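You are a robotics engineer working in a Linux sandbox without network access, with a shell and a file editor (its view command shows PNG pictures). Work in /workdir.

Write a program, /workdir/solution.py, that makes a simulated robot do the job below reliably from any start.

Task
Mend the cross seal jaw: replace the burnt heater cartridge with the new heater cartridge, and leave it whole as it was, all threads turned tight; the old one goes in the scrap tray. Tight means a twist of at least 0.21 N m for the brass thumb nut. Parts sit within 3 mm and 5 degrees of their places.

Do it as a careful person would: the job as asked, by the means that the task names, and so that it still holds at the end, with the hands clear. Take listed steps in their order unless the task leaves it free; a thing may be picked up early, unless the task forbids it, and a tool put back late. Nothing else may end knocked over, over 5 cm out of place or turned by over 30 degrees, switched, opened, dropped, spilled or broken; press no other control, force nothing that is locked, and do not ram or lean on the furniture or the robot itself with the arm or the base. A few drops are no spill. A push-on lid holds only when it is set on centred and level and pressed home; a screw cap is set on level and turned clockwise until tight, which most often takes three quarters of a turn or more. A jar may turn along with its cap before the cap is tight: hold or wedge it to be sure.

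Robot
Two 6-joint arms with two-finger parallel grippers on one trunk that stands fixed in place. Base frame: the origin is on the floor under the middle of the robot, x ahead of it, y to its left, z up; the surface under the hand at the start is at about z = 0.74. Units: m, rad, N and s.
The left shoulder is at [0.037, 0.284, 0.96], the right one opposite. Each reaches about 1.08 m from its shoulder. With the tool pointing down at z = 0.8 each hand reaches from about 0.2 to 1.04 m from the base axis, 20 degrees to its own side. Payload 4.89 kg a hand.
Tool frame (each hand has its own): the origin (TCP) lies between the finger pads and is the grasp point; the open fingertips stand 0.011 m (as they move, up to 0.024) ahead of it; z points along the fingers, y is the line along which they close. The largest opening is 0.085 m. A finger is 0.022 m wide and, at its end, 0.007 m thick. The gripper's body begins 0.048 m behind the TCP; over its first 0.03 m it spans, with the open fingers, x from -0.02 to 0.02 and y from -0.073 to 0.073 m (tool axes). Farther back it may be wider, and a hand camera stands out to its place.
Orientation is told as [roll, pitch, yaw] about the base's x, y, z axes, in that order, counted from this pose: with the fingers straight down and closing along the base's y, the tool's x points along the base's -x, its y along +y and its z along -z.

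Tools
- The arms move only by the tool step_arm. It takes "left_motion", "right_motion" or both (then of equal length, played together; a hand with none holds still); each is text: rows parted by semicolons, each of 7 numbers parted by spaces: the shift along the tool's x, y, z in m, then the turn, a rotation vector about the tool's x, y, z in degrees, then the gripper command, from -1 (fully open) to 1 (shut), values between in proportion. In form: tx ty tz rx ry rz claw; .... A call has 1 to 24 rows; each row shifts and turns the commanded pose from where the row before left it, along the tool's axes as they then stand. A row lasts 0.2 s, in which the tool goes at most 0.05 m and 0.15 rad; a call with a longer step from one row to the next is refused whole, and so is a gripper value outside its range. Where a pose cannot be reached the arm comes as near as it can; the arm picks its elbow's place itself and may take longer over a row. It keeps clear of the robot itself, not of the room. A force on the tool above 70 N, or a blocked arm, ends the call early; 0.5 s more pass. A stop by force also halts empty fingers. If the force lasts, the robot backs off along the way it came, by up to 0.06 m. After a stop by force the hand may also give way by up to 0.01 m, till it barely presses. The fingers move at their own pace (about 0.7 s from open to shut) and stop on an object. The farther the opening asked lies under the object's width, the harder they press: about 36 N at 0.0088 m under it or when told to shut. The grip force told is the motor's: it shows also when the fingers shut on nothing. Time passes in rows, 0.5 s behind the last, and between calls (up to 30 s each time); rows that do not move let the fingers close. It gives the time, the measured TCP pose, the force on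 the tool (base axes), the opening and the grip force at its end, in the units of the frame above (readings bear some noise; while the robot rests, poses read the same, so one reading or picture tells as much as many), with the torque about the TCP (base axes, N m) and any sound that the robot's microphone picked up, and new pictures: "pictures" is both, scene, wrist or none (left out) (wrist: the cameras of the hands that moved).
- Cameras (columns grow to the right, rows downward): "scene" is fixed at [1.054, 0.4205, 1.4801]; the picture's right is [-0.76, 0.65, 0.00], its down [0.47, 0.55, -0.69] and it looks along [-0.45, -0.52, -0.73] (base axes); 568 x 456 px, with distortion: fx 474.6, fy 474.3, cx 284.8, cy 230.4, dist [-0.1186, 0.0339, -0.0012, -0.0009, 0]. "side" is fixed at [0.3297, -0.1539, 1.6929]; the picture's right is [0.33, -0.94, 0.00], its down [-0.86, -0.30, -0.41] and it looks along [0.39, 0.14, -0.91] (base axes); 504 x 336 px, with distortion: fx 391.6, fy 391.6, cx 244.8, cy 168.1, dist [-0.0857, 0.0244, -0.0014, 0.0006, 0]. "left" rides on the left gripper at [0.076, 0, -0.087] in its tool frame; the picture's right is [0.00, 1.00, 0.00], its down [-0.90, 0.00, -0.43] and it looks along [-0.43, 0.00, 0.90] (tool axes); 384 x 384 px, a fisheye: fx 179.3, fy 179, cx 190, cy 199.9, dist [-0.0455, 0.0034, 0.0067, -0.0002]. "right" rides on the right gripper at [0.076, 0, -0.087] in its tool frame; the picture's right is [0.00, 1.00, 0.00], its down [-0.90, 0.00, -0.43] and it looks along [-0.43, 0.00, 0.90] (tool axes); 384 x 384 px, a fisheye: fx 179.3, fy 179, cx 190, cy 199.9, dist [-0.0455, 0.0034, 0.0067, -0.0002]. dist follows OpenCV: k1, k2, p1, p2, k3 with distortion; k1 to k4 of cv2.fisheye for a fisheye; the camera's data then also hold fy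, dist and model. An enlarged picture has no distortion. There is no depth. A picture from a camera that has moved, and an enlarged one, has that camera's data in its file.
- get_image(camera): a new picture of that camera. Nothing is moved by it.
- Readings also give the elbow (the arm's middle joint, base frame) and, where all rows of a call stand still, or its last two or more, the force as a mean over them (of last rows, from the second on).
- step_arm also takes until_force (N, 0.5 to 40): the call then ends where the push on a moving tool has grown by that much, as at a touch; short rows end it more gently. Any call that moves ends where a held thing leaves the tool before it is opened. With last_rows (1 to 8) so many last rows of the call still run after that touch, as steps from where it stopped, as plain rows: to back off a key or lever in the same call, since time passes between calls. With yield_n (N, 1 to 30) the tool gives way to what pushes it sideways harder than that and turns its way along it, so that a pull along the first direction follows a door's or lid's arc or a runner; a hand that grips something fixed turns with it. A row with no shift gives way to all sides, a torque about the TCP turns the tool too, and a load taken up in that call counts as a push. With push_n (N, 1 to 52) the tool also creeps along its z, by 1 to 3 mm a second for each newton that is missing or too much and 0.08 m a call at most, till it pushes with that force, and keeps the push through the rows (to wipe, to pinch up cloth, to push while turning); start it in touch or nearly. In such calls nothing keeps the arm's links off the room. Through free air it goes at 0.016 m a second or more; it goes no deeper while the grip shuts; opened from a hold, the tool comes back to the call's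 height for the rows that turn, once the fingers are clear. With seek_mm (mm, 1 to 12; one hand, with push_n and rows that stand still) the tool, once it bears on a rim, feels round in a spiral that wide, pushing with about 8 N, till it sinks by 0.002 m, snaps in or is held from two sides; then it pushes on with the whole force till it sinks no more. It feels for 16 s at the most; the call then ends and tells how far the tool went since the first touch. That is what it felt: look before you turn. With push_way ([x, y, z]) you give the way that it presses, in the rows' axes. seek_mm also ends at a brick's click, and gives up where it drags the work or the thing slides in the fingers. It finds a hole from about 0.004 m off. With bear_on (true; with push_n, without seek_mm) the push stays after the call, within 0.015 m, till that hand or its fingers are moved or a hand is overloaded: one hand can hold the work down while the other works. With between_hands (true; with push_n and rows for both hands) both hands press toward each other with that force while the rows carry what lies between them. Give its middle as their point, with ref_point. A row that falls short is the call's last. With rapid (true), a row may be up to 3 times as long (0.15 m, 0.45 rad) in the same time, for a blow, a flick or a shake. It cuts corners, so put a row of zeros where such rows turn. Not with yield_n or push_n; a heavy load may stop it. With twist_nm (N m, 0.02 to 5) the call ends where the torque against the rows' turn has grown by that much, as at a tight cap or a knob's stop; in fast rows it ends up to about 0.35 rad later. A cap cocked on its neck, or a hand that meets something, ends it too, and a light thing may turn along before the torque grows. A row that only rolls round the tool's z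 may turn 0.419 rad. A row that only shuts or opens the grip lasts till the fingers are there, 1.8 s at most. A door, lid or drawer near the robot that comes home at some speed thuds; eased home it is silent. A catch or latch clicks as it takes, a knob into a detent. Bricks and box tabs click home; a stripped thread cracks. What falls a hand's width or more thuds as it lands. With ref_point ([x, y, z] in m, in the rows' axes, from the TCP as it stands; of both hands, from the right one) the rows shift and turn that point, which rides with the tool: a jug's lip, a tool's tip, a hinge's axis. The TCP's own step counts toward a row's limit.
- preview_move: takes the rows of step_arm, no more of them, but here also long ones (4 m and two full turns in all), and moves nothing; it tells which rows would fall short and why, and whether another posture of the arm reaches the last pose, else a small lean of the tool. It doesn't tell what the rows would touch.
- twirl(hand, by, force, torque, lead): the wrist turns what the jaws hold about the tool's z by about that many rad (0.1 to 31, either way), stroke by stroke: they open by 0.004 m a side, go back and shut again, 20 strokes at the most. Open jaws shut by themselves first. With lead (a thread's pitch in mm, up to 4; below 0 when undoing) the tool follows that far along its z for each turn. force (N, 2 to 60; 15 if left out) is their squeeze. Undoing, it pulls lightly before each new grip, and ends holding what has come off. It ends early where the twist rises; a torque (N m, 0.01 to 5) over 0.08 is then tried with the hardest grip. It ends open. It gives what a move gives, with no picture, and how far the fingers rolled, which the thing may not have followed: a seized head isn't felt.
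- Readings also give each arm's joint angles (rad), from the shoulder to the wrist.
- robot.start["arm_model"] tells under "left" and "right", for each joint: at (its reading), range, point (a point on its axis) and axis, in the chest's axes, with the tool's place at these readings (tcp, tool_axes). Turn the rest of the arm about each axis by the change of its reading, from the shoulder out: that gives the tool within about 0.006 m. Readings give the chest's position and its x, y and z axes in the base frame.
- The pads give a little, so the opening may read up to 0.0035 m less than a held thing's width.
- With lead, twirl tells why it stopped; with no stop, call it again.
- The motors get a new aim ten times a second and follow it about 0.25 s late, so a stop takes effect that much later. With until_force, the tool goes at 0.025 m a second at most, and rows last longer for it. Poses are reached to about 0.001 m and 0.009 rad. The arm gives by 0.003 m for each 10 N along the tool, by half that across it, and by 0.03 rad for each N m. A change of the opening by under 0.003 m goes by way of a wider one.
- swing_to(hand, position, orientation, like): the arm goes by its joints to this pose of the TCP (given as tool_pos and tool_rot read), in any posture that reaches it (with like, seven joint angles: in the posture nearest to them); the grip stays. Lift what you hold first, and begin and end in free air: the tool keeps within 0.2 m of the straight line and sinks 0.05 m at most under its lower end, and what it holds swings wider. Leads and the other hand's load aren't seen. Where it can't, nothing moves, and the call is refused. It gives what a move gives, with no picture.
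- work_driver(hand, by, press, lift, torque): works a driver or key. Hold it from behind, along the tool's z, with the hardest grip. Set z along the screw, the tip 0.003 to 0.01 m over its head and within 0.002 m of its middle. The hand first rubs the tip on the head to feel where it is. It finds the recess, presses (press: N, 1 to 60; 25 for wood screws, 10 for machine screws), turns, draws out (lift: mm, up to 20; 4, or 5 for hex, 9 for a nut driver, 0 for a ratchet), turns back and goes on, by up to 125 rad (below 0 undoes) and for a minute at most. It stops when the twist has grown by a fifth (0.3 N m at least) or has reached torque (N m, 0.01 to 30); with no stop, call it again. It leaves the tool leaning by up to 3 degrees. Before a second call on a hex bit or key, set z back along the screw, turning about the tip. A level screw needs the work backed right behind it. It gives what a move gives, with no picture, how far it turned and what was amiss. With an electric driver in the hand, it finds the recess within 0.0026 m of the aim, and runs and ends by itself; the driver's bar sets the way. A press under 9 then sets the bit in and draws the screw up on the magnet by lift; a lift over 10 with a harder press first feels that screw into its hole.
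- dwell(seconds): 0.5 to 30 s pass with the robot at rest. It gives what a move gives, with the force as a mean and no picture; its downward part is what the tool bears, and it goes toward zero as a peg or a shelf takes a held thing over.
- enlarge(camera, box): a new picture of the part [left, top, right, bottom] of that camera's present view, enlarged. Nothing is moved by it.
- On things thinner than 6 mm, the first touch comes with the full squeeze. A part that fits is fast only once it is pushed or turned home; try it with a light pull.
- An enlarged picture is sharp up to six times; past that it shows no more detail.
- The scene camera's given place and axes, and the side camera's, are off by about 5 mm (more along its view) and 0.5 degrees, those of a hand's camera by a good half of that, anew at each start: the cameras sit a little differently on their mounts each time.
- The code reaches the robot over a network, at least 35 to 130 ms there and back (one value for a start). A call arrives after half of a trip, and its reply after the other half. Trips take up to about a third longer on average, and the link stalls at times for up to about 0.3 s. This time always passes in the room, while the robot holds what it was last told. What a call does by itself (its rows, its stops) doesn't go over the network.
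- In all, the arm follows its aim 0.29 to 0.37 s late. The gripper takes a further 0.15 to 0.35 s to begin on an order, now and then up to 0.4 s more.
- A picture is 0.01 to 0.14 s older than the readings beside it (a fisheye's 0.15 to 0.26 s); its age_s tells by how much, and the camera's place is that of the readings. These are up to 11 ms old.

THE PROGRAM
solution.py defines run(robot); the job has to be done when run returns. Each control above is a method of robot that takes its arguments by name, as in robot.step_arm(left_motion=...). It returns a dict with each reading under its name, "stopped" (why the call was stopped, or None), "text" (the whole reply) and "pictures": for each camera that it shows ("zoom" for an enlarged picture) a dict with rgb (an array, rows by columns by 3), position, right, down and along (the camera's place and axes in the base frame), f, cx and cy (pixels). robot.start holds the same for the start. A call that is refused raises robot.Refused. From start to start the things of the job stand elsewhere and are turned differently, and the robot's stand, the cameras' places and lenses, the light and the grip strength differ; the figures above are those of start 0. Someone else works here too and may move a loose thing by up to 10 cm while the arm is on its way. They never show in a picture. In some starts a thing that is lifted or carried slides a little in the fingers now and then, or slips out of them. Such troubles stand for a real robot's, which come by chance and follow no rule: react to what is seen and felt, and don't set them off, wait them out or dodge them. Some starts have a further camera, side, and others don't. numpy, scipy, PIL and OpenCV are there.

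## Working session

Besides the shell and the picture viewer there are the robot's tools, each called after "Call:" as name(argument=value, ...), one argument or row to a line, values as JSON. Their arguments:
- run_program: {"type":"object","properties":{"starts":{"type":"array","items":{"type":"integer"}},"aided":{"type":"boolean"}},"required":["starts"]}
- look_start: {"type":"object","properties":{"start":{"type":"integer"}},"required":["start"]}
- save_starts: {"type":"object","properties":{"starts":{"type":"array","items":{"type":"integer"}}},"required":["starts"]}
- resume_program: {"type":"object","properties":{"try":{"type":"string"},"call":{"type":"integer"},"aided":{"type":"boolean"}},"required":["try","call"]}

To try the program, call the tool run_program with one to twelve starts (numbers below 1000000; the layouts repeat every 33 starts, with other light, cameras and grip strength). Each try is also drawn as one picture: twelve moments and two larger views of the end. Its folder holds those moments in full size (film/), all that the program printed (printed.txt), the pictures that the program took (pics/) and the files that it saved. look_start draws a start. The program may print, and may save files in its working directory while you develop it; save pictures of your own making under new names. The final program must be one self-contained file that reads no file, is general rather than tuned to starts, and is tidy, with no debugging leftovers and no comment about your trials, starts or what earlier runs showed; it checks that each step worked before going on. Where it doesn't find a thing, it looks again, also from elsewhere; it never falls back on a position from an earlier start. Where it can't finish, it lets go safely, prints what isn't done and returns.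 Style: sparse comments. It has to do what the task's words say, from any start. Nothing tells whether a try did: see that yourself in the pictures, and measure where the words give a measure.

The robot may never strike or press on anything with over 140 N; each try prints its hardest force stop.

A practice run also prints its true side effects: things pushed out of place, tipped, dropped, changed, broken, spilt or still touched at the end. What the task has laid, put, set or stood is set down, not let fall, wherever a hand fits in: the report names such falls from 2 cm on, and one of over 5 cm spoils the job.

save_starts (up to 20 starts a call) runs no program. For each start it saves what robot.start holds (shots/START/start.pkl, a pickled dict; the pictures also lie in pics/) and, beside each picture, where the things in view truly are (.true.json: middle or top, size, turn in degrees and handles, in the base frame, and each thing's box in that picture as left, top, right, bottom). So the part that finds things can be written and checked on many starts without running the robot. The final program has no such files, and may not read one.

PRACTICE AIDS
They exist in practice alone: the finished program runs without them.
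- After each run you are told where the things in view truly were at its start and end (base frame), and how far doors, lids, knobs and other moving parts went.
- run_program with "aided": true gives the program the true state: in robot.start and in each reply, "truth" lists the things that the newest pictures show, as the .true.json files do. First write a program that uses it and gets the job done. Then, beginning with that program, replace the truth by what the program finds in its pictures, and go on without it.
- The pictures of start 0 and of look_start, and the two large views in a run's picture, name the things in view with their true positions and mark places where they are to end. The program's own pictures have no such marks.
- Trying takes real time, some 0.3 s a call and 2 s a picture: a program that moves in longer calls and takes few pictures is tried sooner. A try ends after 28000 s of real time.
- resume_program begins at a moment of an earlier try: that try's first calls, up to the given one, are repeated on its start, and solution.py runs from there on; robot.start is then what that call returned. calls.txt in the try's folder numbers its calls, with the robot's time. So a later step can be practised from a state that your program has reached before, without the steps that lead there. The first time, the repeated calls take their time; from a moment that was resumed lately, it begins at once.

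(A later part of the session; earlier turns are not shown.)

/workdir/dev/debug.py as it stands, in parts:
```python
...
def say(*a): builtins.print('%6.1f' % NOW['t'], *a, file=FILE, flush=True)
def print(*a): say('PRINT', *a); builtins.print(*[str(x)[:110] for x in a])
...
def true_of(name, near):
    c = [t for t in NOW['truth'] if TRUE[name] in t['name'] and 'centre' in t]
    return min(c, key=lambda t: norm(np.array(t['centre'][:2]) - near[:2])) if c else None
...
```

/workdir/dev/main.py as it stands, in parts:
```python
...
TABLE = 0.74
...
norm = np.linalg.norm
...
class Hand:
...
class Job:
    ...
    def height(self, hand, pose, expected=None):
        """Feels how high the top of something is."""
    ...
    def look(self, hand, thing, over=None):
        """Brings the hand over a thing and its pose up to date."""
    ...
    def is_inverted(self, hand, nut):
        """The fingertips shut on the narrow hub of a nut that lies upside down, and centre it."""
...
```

Call:
run_program(
  starts=[2060,2061,2062,2063,2064,2065,2066,2067,2068,2069,2070,2071],
  aided=false,
)

```text
start 2060: the program ran to its end; ended at 866 s after 503 calls; force stops 0; side effects: none; picture: runs/048_start2060/film.png
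truly, at the start (base frame, m): spare jaw block middle [0.854, 0.064, 0.78], turned -90.0 degrees; new heater cartridge middle [0.77, 0.116, 0.746], turned -87.0 degrees; ribbed crimp bar middle [0.854, 0.064, 0.784], turned -90.0 degrees; ceramic bush middle [0.854, 0.132, 0.798], turned -90.0 degrees; ceramic bush middle [0.855, -0.004, 0.798], turned -90.0 degrees; brass thumb nut middle [0.854, 0.132, 0.814], turned -90.0 degrees; brass thumb nut middle [0.855, -0.004, 0.814], turned -90.0 degrees; scrap tray top [0.845, -0.2, 0.744], turned -90.0 degrees; scrap tray middle [0.845, -0.2, 0.756], turned -90.0 degrees
truly, at the end (base frame, m): spare jaw block middle [0.852, 0.075, 0.78], turned -90.0 degrees; new heater cartridge middle [0.852, 0.075, 0.779], turned 90.0 degrees; ribbed crimp bar middle [0.852, 0.075, 0.784], turned -90.0 degrees; ceramic bush middle [0.852, 0.143, 0.798], turned -90.0 degrees; ceramic bush middle [0.852, 0.007, 0.798], turned -90.0 degrees; brass thumb nut middle [0.852, 0.143, 0.814], turned 90.0 degrees; brass thumb nut middle [0.852, 0.007, 0.814], turned 93.0 degrees; burnt heater cartridge middle [0.849, -0.201, 0.751], turned -90.0 degrees; scrap tray top [0.849, -0.2, 0.744], turned -90.0 degrees
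Done: the new cartridge is in, both nuts are tight, the burnt one is in the scrap tray.

start 2061: the program ran to its end; ended at 812 s after 475 calls; force stops 0; side effects: none; picture: runs/048_start2061/film.png
truly, at the start (base frame, m): spare jaw block middle [0.823, 0.143, 0.78], turned -90.0 degrees; new heater cartridge middle [0.937, 0.217, 0.746], turned -101.0 degrees; ribbed crimp bar middle [0.823, 0.143, 0.784], turned -90.0 degrees; ceramic bush middle [0.823, 0.211, 0.798], turned -90.0 degrees; ceramic bush middle [0.823, 0.075, 0.798], turned -90.0 degrees; brass thumb nut middle [0.823, 0.211, 0.814], turned -90.0 degrees; brass thumb nut middle [0.823, 0.075, 0.814], turned -90.0 degrees; scrap tray top [0.895, -0.2, 0.744], turned -90.0 degrees
truly, at the end (base frame, m): spare jaw block middle [0.823, 0.143, 0.78], turned -90.0 degrees; new heater cartridge middle [0.823, 0.142, 0.779], turned -90.0 degrees; ribbed crimp bar middle [0.823, 0.144, 0.784], turned -90.0 degrees; ceramic bush middle [0.823, 0.212, 0.798], turned -90.0 degrees; ceramic bush middle [0.823, 0.076, 0.798], turned -90.0 degrees; brass thumb nut middle [0.823, 0.211, 0.814], turned 91.0 degrees; brass thumb nut middle [0.823, 0.075, 0.814], turned 92.0 degrees; burnt heater cartridge middle [0.895, -0.203, 0.75], turned -90.0 degrees; scrap tray top [0.894, -0.2, 0.744], turned -90.0 degrees
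Done: the new cartridge is in, both nuts are tight, the burnt one is in the scrap tray.

start 2062: the program ran to its end; ended at 1047 s after 634 calls; force stops 1, the hardest at 70 N; side effects: none; picture: runs/048_start2062/film.png
truly, at the start (base frame, m): spare jaw block middle [0.723, 0.235, 0.78], turned -65.0 degrees; new heater cartridge middle [0.903, 0.134, 0.746], turned 128.0 degrees; ribbed crimp bar middle [0.723, 0.235, 0.784], turned -65.0 degrees; ceramic bush middle [0.694, 0.296, 0.798], turned -65.0 degrees; ceramic bush middle [0.752, 0.173, 0.798], turned -65.0 degrees; brass thumb nut middle [0.694, 0.296, 0.814], turned -65.0 degrees; brass thumb nut middle [0.752, 0.173, 0.814], turned -65.0 degrees; scrap tray top [0.945, -0.2, 0.744], turned -90.0 degrees
truly, at the end (base frame, m): spare jaw block middle [0.723, 0.235, 0.78], turned -65.0 degrees; new heater cartridge middle [0.723, 0.234, 0.779], turned 115.0 degrees; ribbed crimp bar middle [0.723, 0.235, 0.784], turned -65.0 degrees; ceramic bush middle [0.694, 0.296, 0.798], turned -64.0 degrees; ceramic bush middle [0.752, 0.174, 0.798], turned -65.0 degrees; brass thumb nut middle [0.694, 0.296, 0.814], turned 66.0 degrees; brass thumb nut middle [0.752, 0.173, 0.814], turned 117.0 degrees; burnt heater cartridge middle [0.945, -0.203, 0.75], turned 90.0 degrees; scrap tray top [0.945, -0.2, 0.744], turned -90.0 degrees
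the thumb nut slipped out of the fingers; trying again
the fingers missed the thumb nut; trying again
the thumb nut slipped out of the fingers; trying again
the fingers met something on the way to the thumb nut; trying again
Done: the new cartridge is in, both nuts are tight, the burnt one is in the scrap tray.

start 2063: the program ran to its end; ended at 856 s after 501 calls; force stops 0; side effects: none; picture: runs/048_start2063/film.png
truly, at the start (base frame, m): spare jaw block middle [0.78, 0.026, 0.78], turned -91.0 degrees; new heater cartridge middle [0.934, 0.238, 0.746], turned -141.0 degrees; ribbed crimp bar middle [0.78, 0.026, 0.784], turned -91.0 degrees; ceramic bush middle [0.781, 0.094, 0.798], turned -91.0 degrees; ceramic bush middle [0.779, -0.042, 0.798], turned -91.0 degrees; brass thumb nut middle [0.781, 0.094, 0.814], turned -91.0 degrees; brass thumb nut middle [0.779, -0.042, 0.814], turned -91.0 degrees; scrap tray top [0.895, -0.25, 0.744], turned -90.0 degrees
truly, at the end (base frame, m): spare jaw block middle [0.78, 0.026, 0.78], turned -91.0 degrees; new heater cartridge middle [0.781, 0.025, 0.779], turned -91.0 degrees; ribbed crimp bar middle [0.781, 0.025, 0.784], turned -91.0 degrees; ceramic bush middle [0.781, 0.094, 0.798], turned -91.0 degrees; ceramic bush middle [0.779, -0.042, 0.798], turned -91.0 degrees; brass thumb nut middle [0.781, 0.094, 0.814], turned 90.0 degrees; brass thumb nut middle [0.779, -0.042, 0.814], turned 90.0 degrees; burnt heater cartridge middle [0.898, -0.251, 0.75], turned 91.0 degrees; scrap tray top [0.895, -0.25, 0.744], turned -90.0 degrees
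Done: the new cartridge is in, both nuts are tight, the burnt one is in the scrap tray.

start 2064: the program ran to its end; ended at 1102 s after 663 calls; force stops 0; side effects: none; picture: runs/048_start2064/film.png
truly, at the start (base frame, m): spare jaw block middle [0.705, 0.037, 0.78], turned -127.0 degrees; new heater cartridge middle [0.772, 0.215, 0.746], turned 7.0 degrees; ribbed crimp bar middle [0.705, 0.037, 0.784], turned -127.0 degrees; ceramic bush middle [0.746, 0.092, 0.798], turned -127.0 degrees; ceramic bush middle [0.665, -0.017, 0.798], turned -127.0 degrees; brass thumb nut middle [0.746, 0.092, 0.814], turned -127.0 degrees; brass thumb nut middle [0.665, -0.017, 0.814], turned -127.0 degrees; scrap tray top [0.745, -0.25, 0.744], turned -90.0 degrees; scrap tray middle [0.745, -0.25, 0.756], turned -90.0 degrees
truly, at the end (base frame, m): spare jaw block middle [0.705, 0.038, 0.78], turned -127.0 degrees; new heater cartridge middle [0.705, 0.037, 0.779], turned 53.0 degrees; ribbed crimp bar middle [0.705, 0.037, 0.784], turned -127.0 degrees; ceramic bush middle [0.746, 0.091, 0.798], turned -128.0 degrees; ceramic bush middle [0.665, -0.016, 0.798], turned -127.0 degrees; brass thumb nut middle [0.746, 0.092, 0.814], turned 53.0 degrees; brass thumb nut middle [0.664, -0.017, 0.814], turned 163.0 degrees; burnt heater cartridge middle [0.742, -0.253, 0.751], turned -90.0 degrees; scrap tray top [0.744, -0.25, 0.744], turned -90.0 degrees; scrap tray middle [0.744, -0.25, 0.756], turned -90.0 degrees
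the crimp bar slipped out of the fingers; trying again
the thumb nut slipped out of the fingers; trying again
Done: the new cartridge is in, both nuts are tight, the burnt one is in the scrap tray.

start 2065: the program ran to its end; ended at 845 s after 465 calls; force stops 0; side effects: none; picture: runs/048_start2065/film.png
truly, at the start (base frame, m): spare jaw block middle [0.795, 0.112, 0.78], turned -46.0 degrees; new heater cartridge middle [0.795, 0.34, 0.746], turned 102.0 degrees; ribbed crimp bar middle [0.795, 0.112, 0.784], turned -46.0 degrees; ceramic bush middle [0.747, 0.161, 0.798], turned -46.0 degrees; ceramic bush middle [0.842, 0.063, 0.798], turned -46.0 degrees; brass thumb nut middle [0.747, 0.161, 0.814], turned -46.0 degrees; brass thumb nut middle [0.842, 0.063, 0.814], turned -46.0 degrees; scrap tray top [0.895, -0.2, 0.744], turned -90.0 degrees
truly, at the end (base frame, m): spare jaw block middle [0.794, 0.112, 0.78], turned -46.0 degrees; new heater cartridge middle [0.794, 0.112, 0.779], turned 134.0 degrees; ribbed crimp bar middle [0.795, 0.112, 0.784], turned -46.0 degrees; ceramic bush middle [0.748, 0.161, 0.798], turned -47.0 degrees; ceramic bush middle [0.841, 0.063, 0.798], turned -46.0 degrees; brass thumb nut middle [0.747, 0.161, 0.814], turned 138.0 degrees; brass thumb nut middle [0.842, 0.063, 0.814], turned 131.0 degrees; burnt heater cartridge middle [0.898, -0.2, 0.75], turned -89.0 degrees; scrap tray top [0.895, -0.2, 0.744], turned -90.0 degrees
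Done: the new cartridge is in, both nuts are tight, the burnt one is in the scrap tray.

start 2066: the program ran to its end; ended at 803 s after 475 calls; force stops 0; side effects: none; picture: runs/048_start2066/film.png
truly, at the start (base frame, m): spare jaw block middle [0.741, 0.053, 0.78], turned -140.0 degrees; new heater cartridge middle [0.646, 0.212, 0.746], turned -1.0 degrees; ribbed crimp bar middle [0.741, 0.053, 0.784], turned -140.0 degrees; ceramic bush middle [0.792, 0.097, 0.798], turned -140.0 degrees; ceramic bush middle [0.689, 0.009, 0.798], turned -140.0 degrees; brass thumb nut middle [0.792, 0.097, 0.814], turned -140.0 degrees; brass thumb nut middle [0.689, 0.009, 0.814], turned -140.0 degrees; scrap tray top [0.718, -0.17, 0.744], turned 11.0 degrees; scrap tray middle [0.718, -0.17, 0.756], turned 11.0 degrees
truly, at the end (base frame, m): spare jaw block middle [0.741, 0.053, 0.78], turned -140.0 degrees; new heater cartridge middle [0.74, 0.053, 0.779], turned 40.0 degrees; ribbed crimp bar middle [0.74, 0.052, 0.784], turned -139.0 degrees; ceramic bush middle [0.792, 0.097, 0.798], turned -140.0 degrees; ceramic bush middle [0.688, 0.009, 0.798], turned -140.0 degrees; brass thumb nut middle [0.793, 0.097, 0.814], turned 41.0 degrees; brass thumb nut middle [0.689, 0.009, 0.814], turned 34.0 degrees; burnt heater cartridge middle [0.717, -0.173, 0.75], turned -171.0 degrees; scrap tray top [0.718, -0.17, 0.744], turned 11.0 degrees; scrap tray middle [0.718, -0.17, 0.756], turned 11.0 degrees
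Done: the new cartridge is in, both nuts are tight, the burnt one is in the scrap tray.

start 2067: the program ran to its end; ended at 813 s after 479 calls; force stops 0; side effects: none; picture: runs/048_start2067/film.png
truly, at the start (base frame, m): spare jaw block middle [0.664, 0.045, 0.78], turned -51.0 degrees; new heater cartridge middle [0.911, 0.105, 0.746], turned 137.0 degrees; ribbed crimp bar middle [0.664, 0.045, 0.784], turned -51.0 degrees; ceramic bush middle [0.621, 0.098, 0.798], turned -51.0 degrees; ceramic bush middle [0.707, -0.007, 0.798], turned -51.0 degrees; brass thumb nut middle [0.621, 0.098, 0.814], turned -51.0 degrees; brass thumb nut middle [0.707, -0.007, 0.814], turned -51.0 degrees; scrap tray top [0.845, -0.2, 0.744], turned -90.0 degrees; scrap tray middle [0.845, -0.2, 0.756], turned -90.0 degrees
truly, at the end (base frame, m): spare jaw block middle [0.664, 0.045, 0.78], turned -51.0 degrees; new heater cartridge middle [0.663, 0.046, 0.779], turned 129.0 degrees; ribbed crimp bar middle [0.664, 0.045, 0.784], turned -50.0 degrees; ceramic bush middle [0.621, 0.098, 0.798], turned -51.0 degrees; ceramic bush middle [0.706, -0.007, 0.798], turned -51.0 degrees; brass thumb nut middle [0.621, 0.098, 0.814], turned 132.0 degrees; brass thumb nut middle [0.707, -0.007, 0.814], turned 129.0 degrees; burnt heater cartridge middle [0.844, -0.202, 0.75], turned 90.0 degrees; scrap tray top [0.845, -0.2, 0.744], turned -90.0 degrees
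Done: the new cartridge is in, both nuts are tight, the burnt one is in the scrap tray.

start 2068: the program ran to its end; ended at 907 s after 495 calls; force stops 0; side effects: none; picture: runs/048_start2068/film.png
truly, at the start (base frame, m): spare jaw block middle [0.824, 0.068, 0.78], turned -65.0 degrees; new heater cartridge middle [0.848, 0.308, 0.746], turned 61.0 degrees; ribbed crimp bar middle [0.824, 0.068, 0.784], turned -65.0 degrees; ceramic bush middle [0.795, 0.13, 0.798], turned -65.0 degrees; ceramic bush middle [0.853, 0.007, 0.798], turned -65.0 degrees; brass thumb nut middle [0.795, 0.13, 0.814], turned -65.0 degrees; brass thumb nut middle [0.853, 0.007, 0.814], turned -65.0 degrees; scrap tray top [0.845, -0.2, 0.744], turned -90.0 degrees; scrap tray middle [0.845, -0.2, 0.756], turned -90.0 degrees
truly, at the end (base frame, m): spare jaw block middle [0.824, 0.068, 0.78], turned -65.0 degrees; new heater cartridge middle [0.823, 0.069, 0.779], turned 115.0 degrees; ribbed crimp bar middle [0.823, 0.068, 0.784], turned -65.0 degrees; ceramic bush middle [0.795, 0.13, 0.798], turned -66.0 degrees; ceramic bush middle [0.852, 0.007, 0.798], turned -65.0 degrees; brass thumb nut middle [0.795, 0.13, 0.814], turned 117.0 degrees; brass thumb nut middle [0.852, 0.007, 0.814], turned 114.0 degrees; burnt heater cartridge middle [0.844, -0.2, 0.75], turned 90.0 degrees; scrap tray top [0.845, -0.2, 0.744], turned -90.0 degrees
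the fingers missed the new cartridge; trying again
Done: the new cartridge is in, both nuts are tight, the burnt one is in the scrap tray.

start 2069: the program ran to its end; ended at 876 s after 490 calls; force stops 0; side effects: none; picture: runs/048_start2069/film.png
truly, at the start (base frame, m): spare jaw block middle [0.728, 0.046, 0.78], turned -112.0 degrees; new heater cartridge middle [0.69, 0.255, 0.746], turned -131.0 degrees; ribbed crimp bar middle [0.728, 0.046, 0.784], turned -112.0 degrees; ceramic bush middle [0.754, 0.109, 0.798], turned -112.0 degrees; ceramic bush middle [0.703, -0.017, 0.798], turned -112.0 degrees; brass thumb nut middle [0.754, 0.109, 0.814], turned -112.0 degrees; brass thumb nut middle [0.703, -0.017, 0.814], turned -112.0 degrees; scrap tray top [0.745, -0.2, 0.744], turned -90.0 degrees; scrap tray middle [0.745, -0.2, 0.756], turned -90.0 degrees
truly, at the end (base frame, m): spare jaw block middle [0.728, 0.046, 0.78], turned -112.0 degrees; new heater cartridge middle [0.729, 0.047, 0.778], turned -112.0 degrees; ribbed crimp bar middle [0.728, 0.045, 0.784], turned -112.0 degrees; ceramic bush middle [0.754, 0.108, 0.798], turned -112.0 degrees; ceramic bush middle [0.702, -0.017, 0.798], turned -112.0 degrees; brass thumb nut middle [0.754, 0.109, 0.814], turned 75.0 degrees; brass thumb nut middle [0.703, -0.017, 0.814], turned 70.0 degrees; burnt heater cartridge middle [0.735, -0.206, 0.75], turned -90.0 degrees; scrap tray top [0.745, -0.2, 0.744], turned -90.0 degrees; scrap tray middle [0.745, -0.2, 0.756], turned -90.0 degrees
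Done: the new cartridge is in, both nuts are tight, the burnt one is in the scrap tray.

start 2070: the program ran to its end; ended at 888 s after 498 calls; force stops 0; side effects: none; picture: runs/048_start2070/film.png
truly, at the start (base frame, m): spare jaw block middle [0.86, 0.137, 0.78], turned -12.0 degrees; new heater cartridge middle [0.644, 0.33, 0.746], turned 110.0 degrees; ribbed crimp bar middle [0.86, 0.137, 0.784], turned -12.0 degrees; ceramic bush middle [0.793, 0.151, 0.798], turned -12.0 degrees; ceramic bush middle [0.926, 0.123, 0.798], turned -12.0 degrees; brass thumb nut middle [0.793, 0.151, 0.814], turned -12.0 degrees; brass thumb nut middle [0.926, 0.123, 0.814], turned -12.0 degrees; scrap tray top [0.845, -0.2, 0.744], turned -90.0 degrees; scrap tray middle [0.845, -0.2, 0.756], turned -90.0 degrees
truly, at the end (base frame, m): spare jaw block middle [0.85, 0.143, 0.78], turned -12.0 degrees; new heater cartridge middle [0.849, 0.143, 0.779], turned 168.0 degrees; ribbed crimp bar middle [0.85, 0.143, 0.784], turned -12.0 degrees; ceramic bush middle [0.784, 0.157, 0.798], turned -12.0 degrees; ceramic bush middle [0.916, 0.128, 0.798], turned -12.0 degrees; brass thumb nut middle [0.783, 0.157, 0.814], turned 171.0 degrees; brass thumb nut middle [0.916, 0.129, 0.814], turned 170.0 degrees; burnt heater cartridge middle [0.845, -0.202, 0.75], turned 90.0 degrees; scrap tray top [0.845, -0.2, 0.744], turned -90.0 degrees
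Done: the new cartridge is in, both nuts are tight, the burnt one is in the scrap tray.

start 2071: the program ran to its end; ended at 924 s after 520 calls; force stops 0; side effects: none; picture: runs/048_start2071/film.png
truly, at the start (base frame, m): spare jaw block middle [0.644, 0.0, 0.78], turned -37.0 degrees; new heater cartridge middle [0.669, 0.268, 0.746], turned -98.0 degrees; ribbed crimp bar middle [0.644, 0.0, 0.784], turned -37.0 degrees; ceramic bush middle [0.59, 0.041, 0.798], turned -37.0 degrees; ceramic bush middle [0.699, -0.041, 0.798], turned -37.0 degrees; brass thumb nut middle [0.59, 0.041, 0.814], turned -37.0 degrees; brass thumb nut middle [0.699, -0.041, 0.814], turned -37.0 degrees; scrap tray top [0.745, -0.25, 0.744], turned -90.0 degrees; scrap tray middle [0.745, -0.25, 0.756], turned -90.0 degrees
truly, at the end (base frame, m): spare jaw block middle [0.644, 0.0, 0.78], turned -37.0 degrees; new heater cartridge middle [0.644, -0.001, 0.779], turned 143.0 degrees; ribbed crimp bar middle [0.644, -0.001, 0.784], turned -37.0 degrees; ceramic bush middle [0.59, 0.041, 0.798], turned -37.0 degrees; ceramic bush middle [0.699, -0.041, 0.798], turned -23.0 degrees; brass thumb nut middle [0.59, 0.041, 0.814], turned 137.0 degrees; brass thumb nut middle [0.699, -0.041, 0.814], turned 143.0 degrees; burnt heater cartridge middle [0.743, -0.253, 0.75], turned 90.0 degrees; scrap tray top [0.745, -0.25, 0.744], turned -90.0 degrees; scrap tray middle [0.745, -0.25, 0.756], turned -90.0 degrees
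the crimp bar slipped out of the fingers; trying again
Done: the new cartridge is in, both nuts are tight, the burnt one is in the scrap tray.
```

```bash
cd /workdir; cmp dev/main.py solution.py && echo same; ls runs/048_start2062; for d in runs/048_*; do echo "== $d"; grep -n -i "twirl" $d/calls.txt | cut -c1-260; done; grep -n -i "70 N\|above\|blocked\|crack\|thud" runs/048_*/calls.txt | cut -c1-300 | head -20
```

```text
same
calls.txt
film
film.png
pics
printed.txt
solution.py
== runs/048_start2060
416:416 696.7 s twirl
477:477 826.7 s twirl
== runs/048_start2061
401:401 667.1 s twirl
463:463 793.1 s twirl
== runs/048_start2062
558:558 898.0 s twirl
622:622 1030.4 s twirl
== runs/048_start2063
422:422 703.5 s twirl
489:489 837.3 s twirl
== runs/048_start2064
592:592 961.7 s twirl
651:651 1084.3 s twirl
== runs/048_start2065
394:394 694.9 s twirl
453:453 827.0 s twirl
== runs/048_start2066
403:403 659.8 s twirl
463:463 784.6 s twirl
== runs/048_start2067
404:404 665.6 s twirl
467:467 795.2 s twirl
== runs/048_start2068
424:424 754.6 s twirl
483:483 888.2 s twirl
== runs/048_start2069
421:421 729.4 s twirl
478:478 857.2 s twirl
== runs/048_start2070
416:416 725.2 s twirl
475:475 853.0 s twirl
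== runs/048_start2071
439:439 762.4 s twirl
509:509 906.6 s twirl
```

View /workdir/runs/048_start2062/film.png

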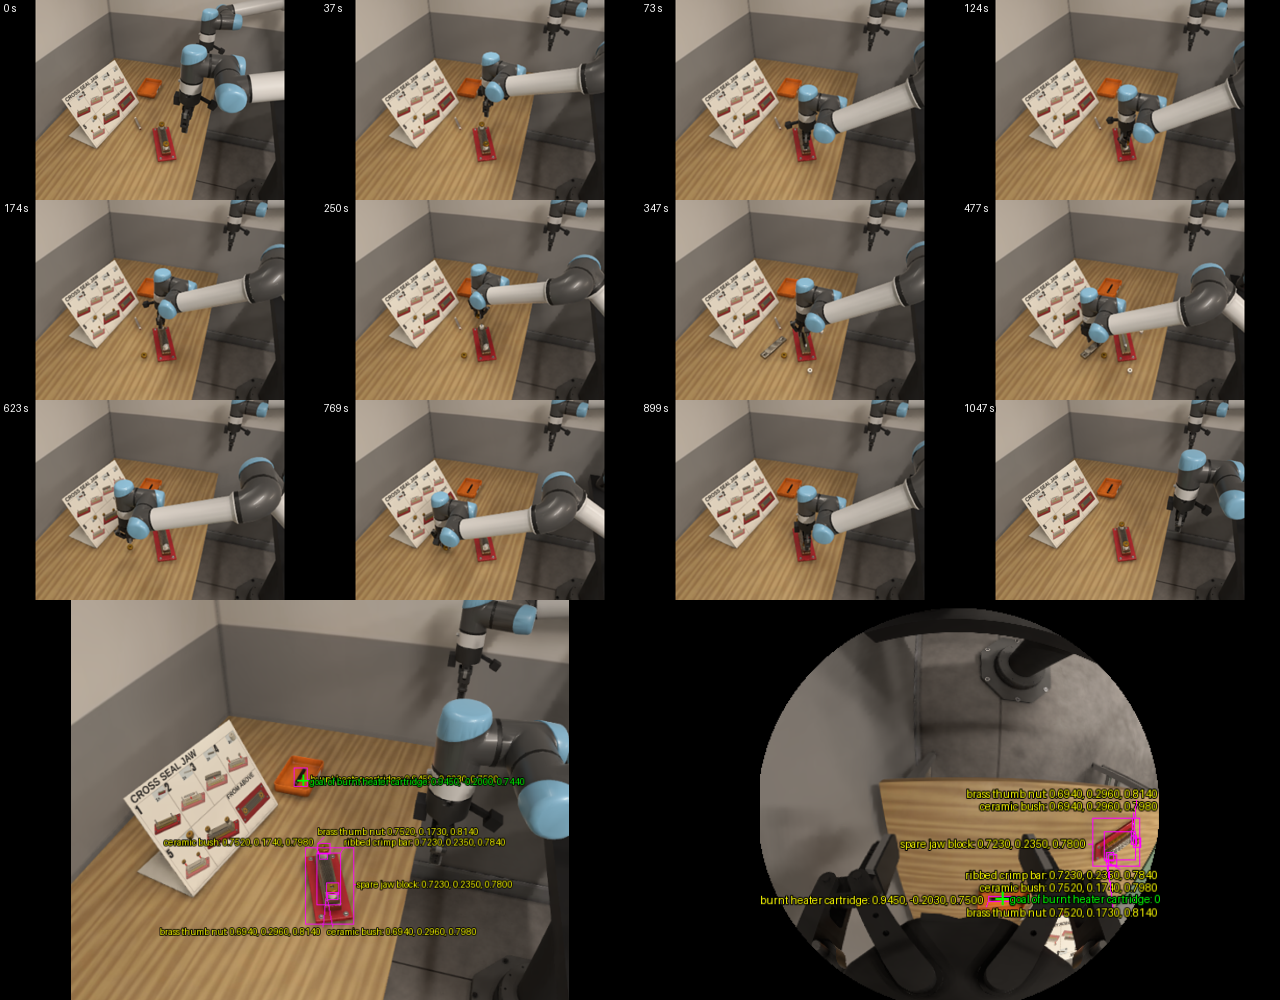

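```bash
cd /workdir; cat runs/048_start2062/printed.txt; head -5 runs/048_start2062/calls.txt; awk '{print $4}' runs/048_start2062/calls.txt | sort | uniq -c; awk 'NF>4' runs/048_start2062/calls.txt | head; ls runs/048_start2062/pics | grep png | tr '\n' ' '; ls dev; cat dev/mk.sh; cat dev/sheet.py
```

```text
the thumb nut slipped out of the fingers; trying again
the fingers missed the thumb nut; trying again
the thumb nut slipped out of the fingers; trying again
the fingers met something on the way to the thumb nut; trying again
Done: the new cartridge is in, both nuts are tight, the burnt one is in the scrap tray.
1 1.3 s step_arm
2 3.5 s step_arm
3 3.6 s get_image
4 6.1 s step_arm
5 9.0 s step_arm
     44 enlarge
      6 get_image
    582 step_arm
      2 twirl
000_left.png 000_right.png 000_scene.png 000_side.png 003_right.png 007_zoom.png 014_left.png 016_left.png 020_zoom.png 022_zoom.png 026_zoom.png 028_zoom.png 031_zoom.png 033_zoom.png 037_zoom.png 039_zoom.png 043_zoom.png 047_left.png 051_zoom.png 053_zoom.png 055_zoom.png 117_zoom.png 170_zoom.png 192_zoom.png 211_zoom.png 235_zoom.png 262_zoom.png 277_zoom.png 286_zoom.png 293_zoom.png 308_zoom.png 335_zoom.png 349_zoom.png 374_zoom.png 386_zoom.png 397_zoom.png 409_zoom.png 429_zoom.png 441_zoom.png 444_left.png 446_zoom.png 449_zoom.png 476_zoom.png 480_left.png 482_zoom.png 484_zoom.png 510_zoom.png 512_zoom.png 534_zoom.png 536_zoom.png 551_zoom.png 561_zoom.png 626_zoom.png 638_zoom.png base.py
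crop.py
debug.py
ed.py
ev.py
ev2.py
exp.py
final_043.py
hand0.py
last.sh
lg.sh
list.py
list2.py
lk.py
main.py
main_v1.py
main_v2.py
main_v3.py
main_v4.py
main_v5.py
main_v6.py
main_v7.py
mk.sh
ms.py
off.py
sheet.py
t1.py
t10.py
t11.py
t12.py
t2.py
t3.py
t4.py
t5.py
t6.py
t7.py
t8.py
t9.py
vis.py
vis0.py
vs.py
x1.py
x_bar.py
x_cycle.py
x_drop.py
x_gone.py
x_lay.py
x_leaf.py
x_short.py
x_sits.py
x_slip.py
x_tip.py
x_twist.py
x_twist2.py
x_twist3.py
cd /workdir && cat dev/main.py dev/debug.py "$@" > solution.py
import cv2, numpy as np, sys, json
size,cols=int(sys.argv[1]),int(sys.argv[2]); ims=[]
for a in sys.argv[3:]:
    r,l=a.split(':')
    for n in l.split(','):
        f=f'/workdir/runs/{r}/pics/{n}.png'
        im=cv2.resize(cv2.imread(f),(size,size),interpolation=cv2.INTER_AREA); cv2.putText(im,r[9:]+':'+n,(3,14),0,0.5,(0,255,255),1); ims.append(im)
ims+=[ims[0]*0]*(-len(ims)%cols)
cv2.imwrite('/workdir/view/a.png',np.vstack([np.hstack(ims[i:i+cols]) for i in range(0,len(ims),cols)]))
```

```bash
cd /workdir; python3 dev/sheet.py 300 4 048_start2062:409_zoom,429_zoom,441_zoom,444_left,446_zoom,449_zoom,476_zoom,480_left,482_zoom,484_zoom,510_zoom,512_zoom,534_zoom,536_zoom,551_zoom,561_zoom; cat dev/debug.py; sed -n 420,540p runs/048_start2062/calls.txt | awk '{printf "%s:%s:%s ", $1,$2,substr($4,1,2)}'
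```

```text
# ---- development hooks ----
import pickle, traceback
np.set_printoptions(precision=1, suppress=True, linewidth=220)
LOG = dict(views=[], fits=[])
NOW = dict(t=0, truth=[], reply={})
TRUE = {'jaw': 'jaw block', 'scrap tray': 'scrap tray', 'new cartridge': 'new heater', 'burnt cartridge': 'burnt heater', 'crimp bar': 'crimp bar', 'ceramic bush': 'bush', 'thumb nut': 'thumb nut'}
import builtins
FILE = open('log.txt', 'w')
def say(*a): builtins.print('%6.1f' % NOW['t'], *a, file=FILE, flush=True)
def print(*a): say('PRINT', *a); builtins.print(*[str(x)[:110] for x in a])
SEEN = {}
def watch(o, name):
    hands = [np.array(o[h + '_tool_pos']) for h in ('left', 'right') if h + '_tool_pos' in o]
    if not hands: return
    groups = {}
    for t in o.get('truth') or []:
        if 'centre' in t: groups.setdefault(t['name'], []).append(t)
    for n, ts in groups.items():
        old = SEEN.setdefault(n, [])
        for t in ts:
            c = np.array(t['centre'])
            if not old or (len(old) < 2 and ('nut' in n or 'bush' in n) and norm(old[0][0] - c) > 0.05): old.append([c, t['tilt'], t['yaw']]); continue
            k = min(old, key=lambda e: norm(e[0] - c)); d = min(norm(h - c) for h in hands)
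            if len(old) == 1 and norm(k[0] - c) > 0.004 and (d > 0.035 or c[2] < 0.75 and k[0][2] < 0.75): say('   MOVED', n, k[0] * 1000, k[2], '->', c * 1000, t['yaw'], 'tilt', t['tilt'], 'hand at %.0f mm' % (d * 1000), name)
            k[:] = c, t['tilt'], t['yaw']
class Spy:
    def __init__(s, robot): s.r = robot; s.start = robot.start; s.Refused = robot.Refused
    def __getattr__(s, name):
        def call(**kw):
            o = getattr(s.r, name)(**kw)
            NOW.update(t=o.get('t', NOW['t']), truth=o.get('truth') or [], reply=o)
            st = o.get('stopped') or ''; watch(o, name)
            if st and 'as much as was asked' not in st and 'torque' not in st and 'on nothing' not in st: say('   STOP', st[:150])
            snd = [o[k] for k in o if 'sound' in k]
            if snd: say('   SOUND', snd)
            return o
        return call
def true_of(name, near):
    c = [t for t in NOW['truth'] if TRUE[name] in t['name'] and 'centre' in t]
    return min(c, key=lambda t: norm(np.array(t['centre'][:2]) - near[:2])) if c else None
def wrap(owner, name, after):
    f = getattr(owner, name)
    def g(*a, **k):
        r = f(*a, **k); after(r, *a, **k); return r
    setattr(owner, name, g)
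def _view(r, v, pic, hand):
    v.id = len(LOG['views'])
    LOG['views'].append(dict(pic=pic, pos=hand.pos, rot=hand.rot, width=hand.width, mount=hand.mount, wood=hand.wood, side=hand.side, truth=NOW['truth'], t=NOW['t'], held=hand.held and hand.held.name))
wrap(View, '__init__', _view)
_fit = best_fit
def best_fit(view, kind, pose, *a, **k):
    r = _fit(view, kind, pose, *a, **k)
    if NOW.get('fitview') is not view or r[1] > NOW['fit'][1]: NOW['fit'] = r
    NOW['fitview'] = view
    LOG['fits'].append(dict(view=view.id, kind=[n for n, v in globals().items() if v is kind and n.isupper()][:1], start=pose, result=r)); return r
_cal = calibrate
def calibrate(views, pose):
    r = _cal(views, pose); say('mount', r[0][:3] * 1000, r[0][3:] * 1000, 'q %.2f' % r[2]); return r
def _insp(r, job, hand, thing, pose, *a, **k):
    p, q = NOW['fit'][:2]; t = true_of(thing.name, p)
    e = '' if not t else 'err %s %.1f tilt %s' % (((p[:3] - t['centre']) * [1, 1, 0] @ hand.rot)[:2] * 1000, np.degrees(nearest(p[3] - np.radians(t['yaw']))) if thing.kind.length != thing.kind.width else 0, t['tilt'])
    say(' see v%d' % (len(LOG['views']) - 1), thing.name, '(%.3f %.3f %d)' % (p[0], p[1], np.degrees(p[3])), 'q %.2f' % q, 'moved %.1f' % (norm(p[:2] - pose[:2]) * 1000), e, '' if r is not None else 'REJECTED')
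wrap(Job, 'inspect', _insp)
def inhand(hand):
    th = hand.held; t = th and true_of(th.name, hand.pos)
    return '' if not t else 'in hand %s tilt %s' % ((np.array(t['centre']) - hand.pos) @ hand.rot * 1000, t['tilt'])
wrap(Job, 'lift', lambda r, job, hand, thing: say(' lifted', thing.name, 'w', hand.width, 'off', hand.offset * 1000, inhand(hand)))
wrap(Job, 'sink', lambda r, job, hand, z, *a: say(' sink', r, 'dz %.1f' % ((hand.pos[2] - z) * 1000), 'F', hand.force, inhand(hand)))
wrap(Job, 'is_fast', lambda r, job, hand: say(' fast', r))
wrap(Job, 'set_down', lambda r, job, hand, pose, *a: say(' down', r, '(%.3f %.3f)' % tuple(pose[:2])))
wrap(Job, 'screw_down', lambda r, job, hand, *a: say(' tight z %.4f' % hand.pos[2]))
wrap(Job, 'drag', lambda r, job, move: say(' dragged', move * 1000, job.dragged * 1000))
wrap(Job, 'height', lambda r, job, hand, pose, expected=None: say(' tap %.4f' % r, expected and '%+.1f' % ((r - expected) * 1000), 'F', hand.force))
wrap(Job, 'feel', lambda r, job, hand, thing: say(' felt', thing.name, None if r is None else r * [1000, 1000, 1000, 57.3], true_of(thing.name, thing.pose)))
wrap(Job, 'nudge', lambda r, job, hand, thing: say(' nudged', thing.name))
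_fingers = Hand.fingers
def fingers(hand, opening):
    _fingers(hand, opening)
    if opening == 0 and hand.pos[2] < 0.77: say(' shut', hand.side, hand.pos * 1000, hand.width, hand.force)
Hand.fingers = fingers
_go = Hand.go
def go(hand, *a, **k):
    r = _go(hand, *a, **k)
    th = hand.held; t = th and true_of(th.name, hand.pos)
    if t:
        rel = (np.array(t['centre']) - hand.pos) @ hand.rot * 1000
        old = NOW.get('rel')
        if old and old[0] is th and (norm(rel - old[1]) > 2 or abs(t['tilt'] - old[2]) > 8): say('   SLID', th.name, old[1], '->', rel, 'tilt', t['tilt'], 'w', hand.width)
        NOW['rel'] = (th, rel, t['tilt'])
    elif not th: NOW['rel'] = None
    return r
Hand.go = go
_attempt = Job.attempt
def attempt(job, step, *a):
    say('==', step.__name__, *[getattr(t, 'name', '') for t in a]); return _attempt(job, step, *a)
Job.attempt = attempt
_run = run
def run(robot):
    try: _run(Spy(robot))
    except Exception: builtins.print('CRASH', traceback.format_exc().strip().split('\n')[-1]); say(traceback.format_exc())
    finally:
        pickle.dump(LOG, open('log.pkl', 'wb'))
_let_go = Hand.let_go
def let_go(hand):
    if not hand.held and 0.037 < hand.width < 0.042: say(' end of drag F', hand.force, (hand.pos - hand.aim) * 1000)
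    _let_go(hand)
Hand.let_go = let_go
_bear = Hand.bear
def bear(hand, depth=0.002):
    if not hand.held and 0.037 < hand.width < 0.042: say(' drag F', hand.force, (hand.pos - hand.aim) * 1000)
    _bear(hand, depth)
Hand.bear = bear
def _stood(r, job, hand, thing):
    hand.picture(); t = true_of(thing.name, thing.pose)
    say(' stood', thing.name, 'fallen', thing.fallen, thing.pose * [1000, 1000, 1000, 57.3], t and (np.array(t['centre']) * 1000, t['tilt'], t['yaw']))
wrap(Job, 'stand_up', _stood)
wrap(Job, 'is_inverted', lambda r, job, hand, nut: say(' inverted', r))
420:643.8:st 421:644.6:st 422:646.1:st 423:647.5:st 424:648.8:st 425:650.0:st 426:652.1:st 427:652.1:en 428:654.5:st 429:656.7:st 430:656.8:ge 431:659.3:st 432:659.3:en 433:661.8:st 434:661.8:en 435:663.7:st 436:665.6:st 437:670.2:st 438:671.4:st 439:672.7:st 440:675.4:st 441:676.2:st 442:677.7:st 443:682.1:st 444:683.3:st 445:684.7:st 446:686.0:st 447:686.9:st 448:688.3:st 449:689.2:st 450:690.6:st 451:692.5:st 452:693.4:st 453:694.2:st 454:696.3:st 455:698.4:st 456:699.8:st 457:703.1:st 458:704.7:st 459:704.8:en 460:707.3:st 461:707.4:en 462:709.3:st 463:711.6:st 464:716.2:st 465:717.5:st 466:718.7:st 467:721.4:st 468:722.2:st 469:723.5:st 470:727.9:st 471:729.8:st 472:731.5:st 473:732.7:st 474:733.6:st 475:735.0:st 476:735.9:st 477:737.3:st 478:739.1:st 479:740.4:st 480:741.7:st 481:743.9:st 482:744.0:en 483:746.9:st 484:746.9:en 485:749.0:st 486:750.9:st 487:755.5:st 488:756.8:st 489:758.0:st 490:760.7:st 491:761.5:st 492:762.8:st 493:767.2:st 494:769.1:st 495:770.4:st 496:771.6:st 497:773.9:st 498:773.9:en 499:774.9:st 500:776.3:st 501:777.2:st 502:778.6:st 503:780.5:st 504:781.3:st 505:783.4:st 506:785.1:st 507:787.7:st 508:787.8:en 509:788.7:st 510:791.8:st 511:792.6:st 512:793.7:st 513:794.5:st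 514:795.9:st 515:797.1:st 516:798.0:st 517:799.0:st 518:800.2:st 519:801.3:st 520:802.2:st 521:803.0:st 522:803.9:st 523:804.7:st 524:806.1:st 525:807.4:st 526:808.2:st 527:809.4:st 528:810.6:st 529:814.5:st 530:815.8:st 531:816.6:st 532:818.3:st 533:822.2:st 534:823.4:st 535:827.3:st 536:829.0:st 537:832.8:st 538:834.3:st 539:838.5:st 540:839.8:st 
```

View /workdir/view/a.png

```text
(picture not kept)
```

```bash
cd /workdir; cp dev/main.py dev/final_048.py
cat > dev/x_force.py <<'EOF'
_play = Hand.play
def play(hand, rows, **options):
    _play(hand, rows, **options)
    if norm(hand.force) > 18 or '70' in hand.stopped:
        say('   FORCE', hand.force, hand.pos * 1000, 'w', hand.width, [f.name for f in traceback.extract_stack()[-9:-1]], hand.stopped[:200])
Hand.play = play
EOF
sh dev/mk.sh dev/x_force.py; wc -l solution.py
```

```text
1266 solution.py
```

Call:
run_program(
  starts=[2062],
  aided=true,
)

```text
start 2062: the program ran to its end; ended at 832 s after 497 calls; force stops 0; side effects: none; picture: runs/049_start2062/film.png
truly, at the start (base frame, m): spare jaw block middle [0.723, 0.235, 0.78], turned -65.0 degrees; new heater cartridge middle [0.903, 0.134, 0.746], turned 128.0 degrees; ribbed crimp bar middle [0.723, 0.235, 0.784], turned -65.0 degrees; ceramic bush middle [0.694, 0.296, 0.798], turned -65.0 degrees; ceramic bush middle [0.752, 0.173, 0.798], turned -65.0 degrees; brass thumb nut middle [0.694, 0.296, 0.814], turned -65.0 degrees; brass thumb nut middle [0.752, 0.173, 0.814], turned -65.0 degrees; scrap tray top [0.945, -0.2, 0.744], turned -90.0 degrees
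truly, at the end (base frame, m): spare jaw block middle [0.723, 0.235, 0.78], turned -65.0 degrees; new heater cartridge middle [0.723, 0.235, 0.779], turned 115.0 degrees; ribbed crimp bar middle [0.723, 0.234, 0.784], turned -65.0 degrees; ceramic bush middle [0.694, 0.297, 0.798], turned -65.0 degrees; ceramic bush middle [0.751, 0.173, 0.798], turned -65.0 degrees; brass thumb nut middle [0.694, 0.296, 0.814], turned 116.0 degrees; brass thumb nut middle [0.751, 0.173, 0.814], turned 114.0 degrees; burnt heater cartridge middle [0.943, -0.203, 0.75], turned 90.0 degrees; scrap tray top [0.945, -0.2, 0.744], turned -90.0 degrees
Done: the new cartridge is in, both nuts are tight, the burnt one is in the scrap tray.
```

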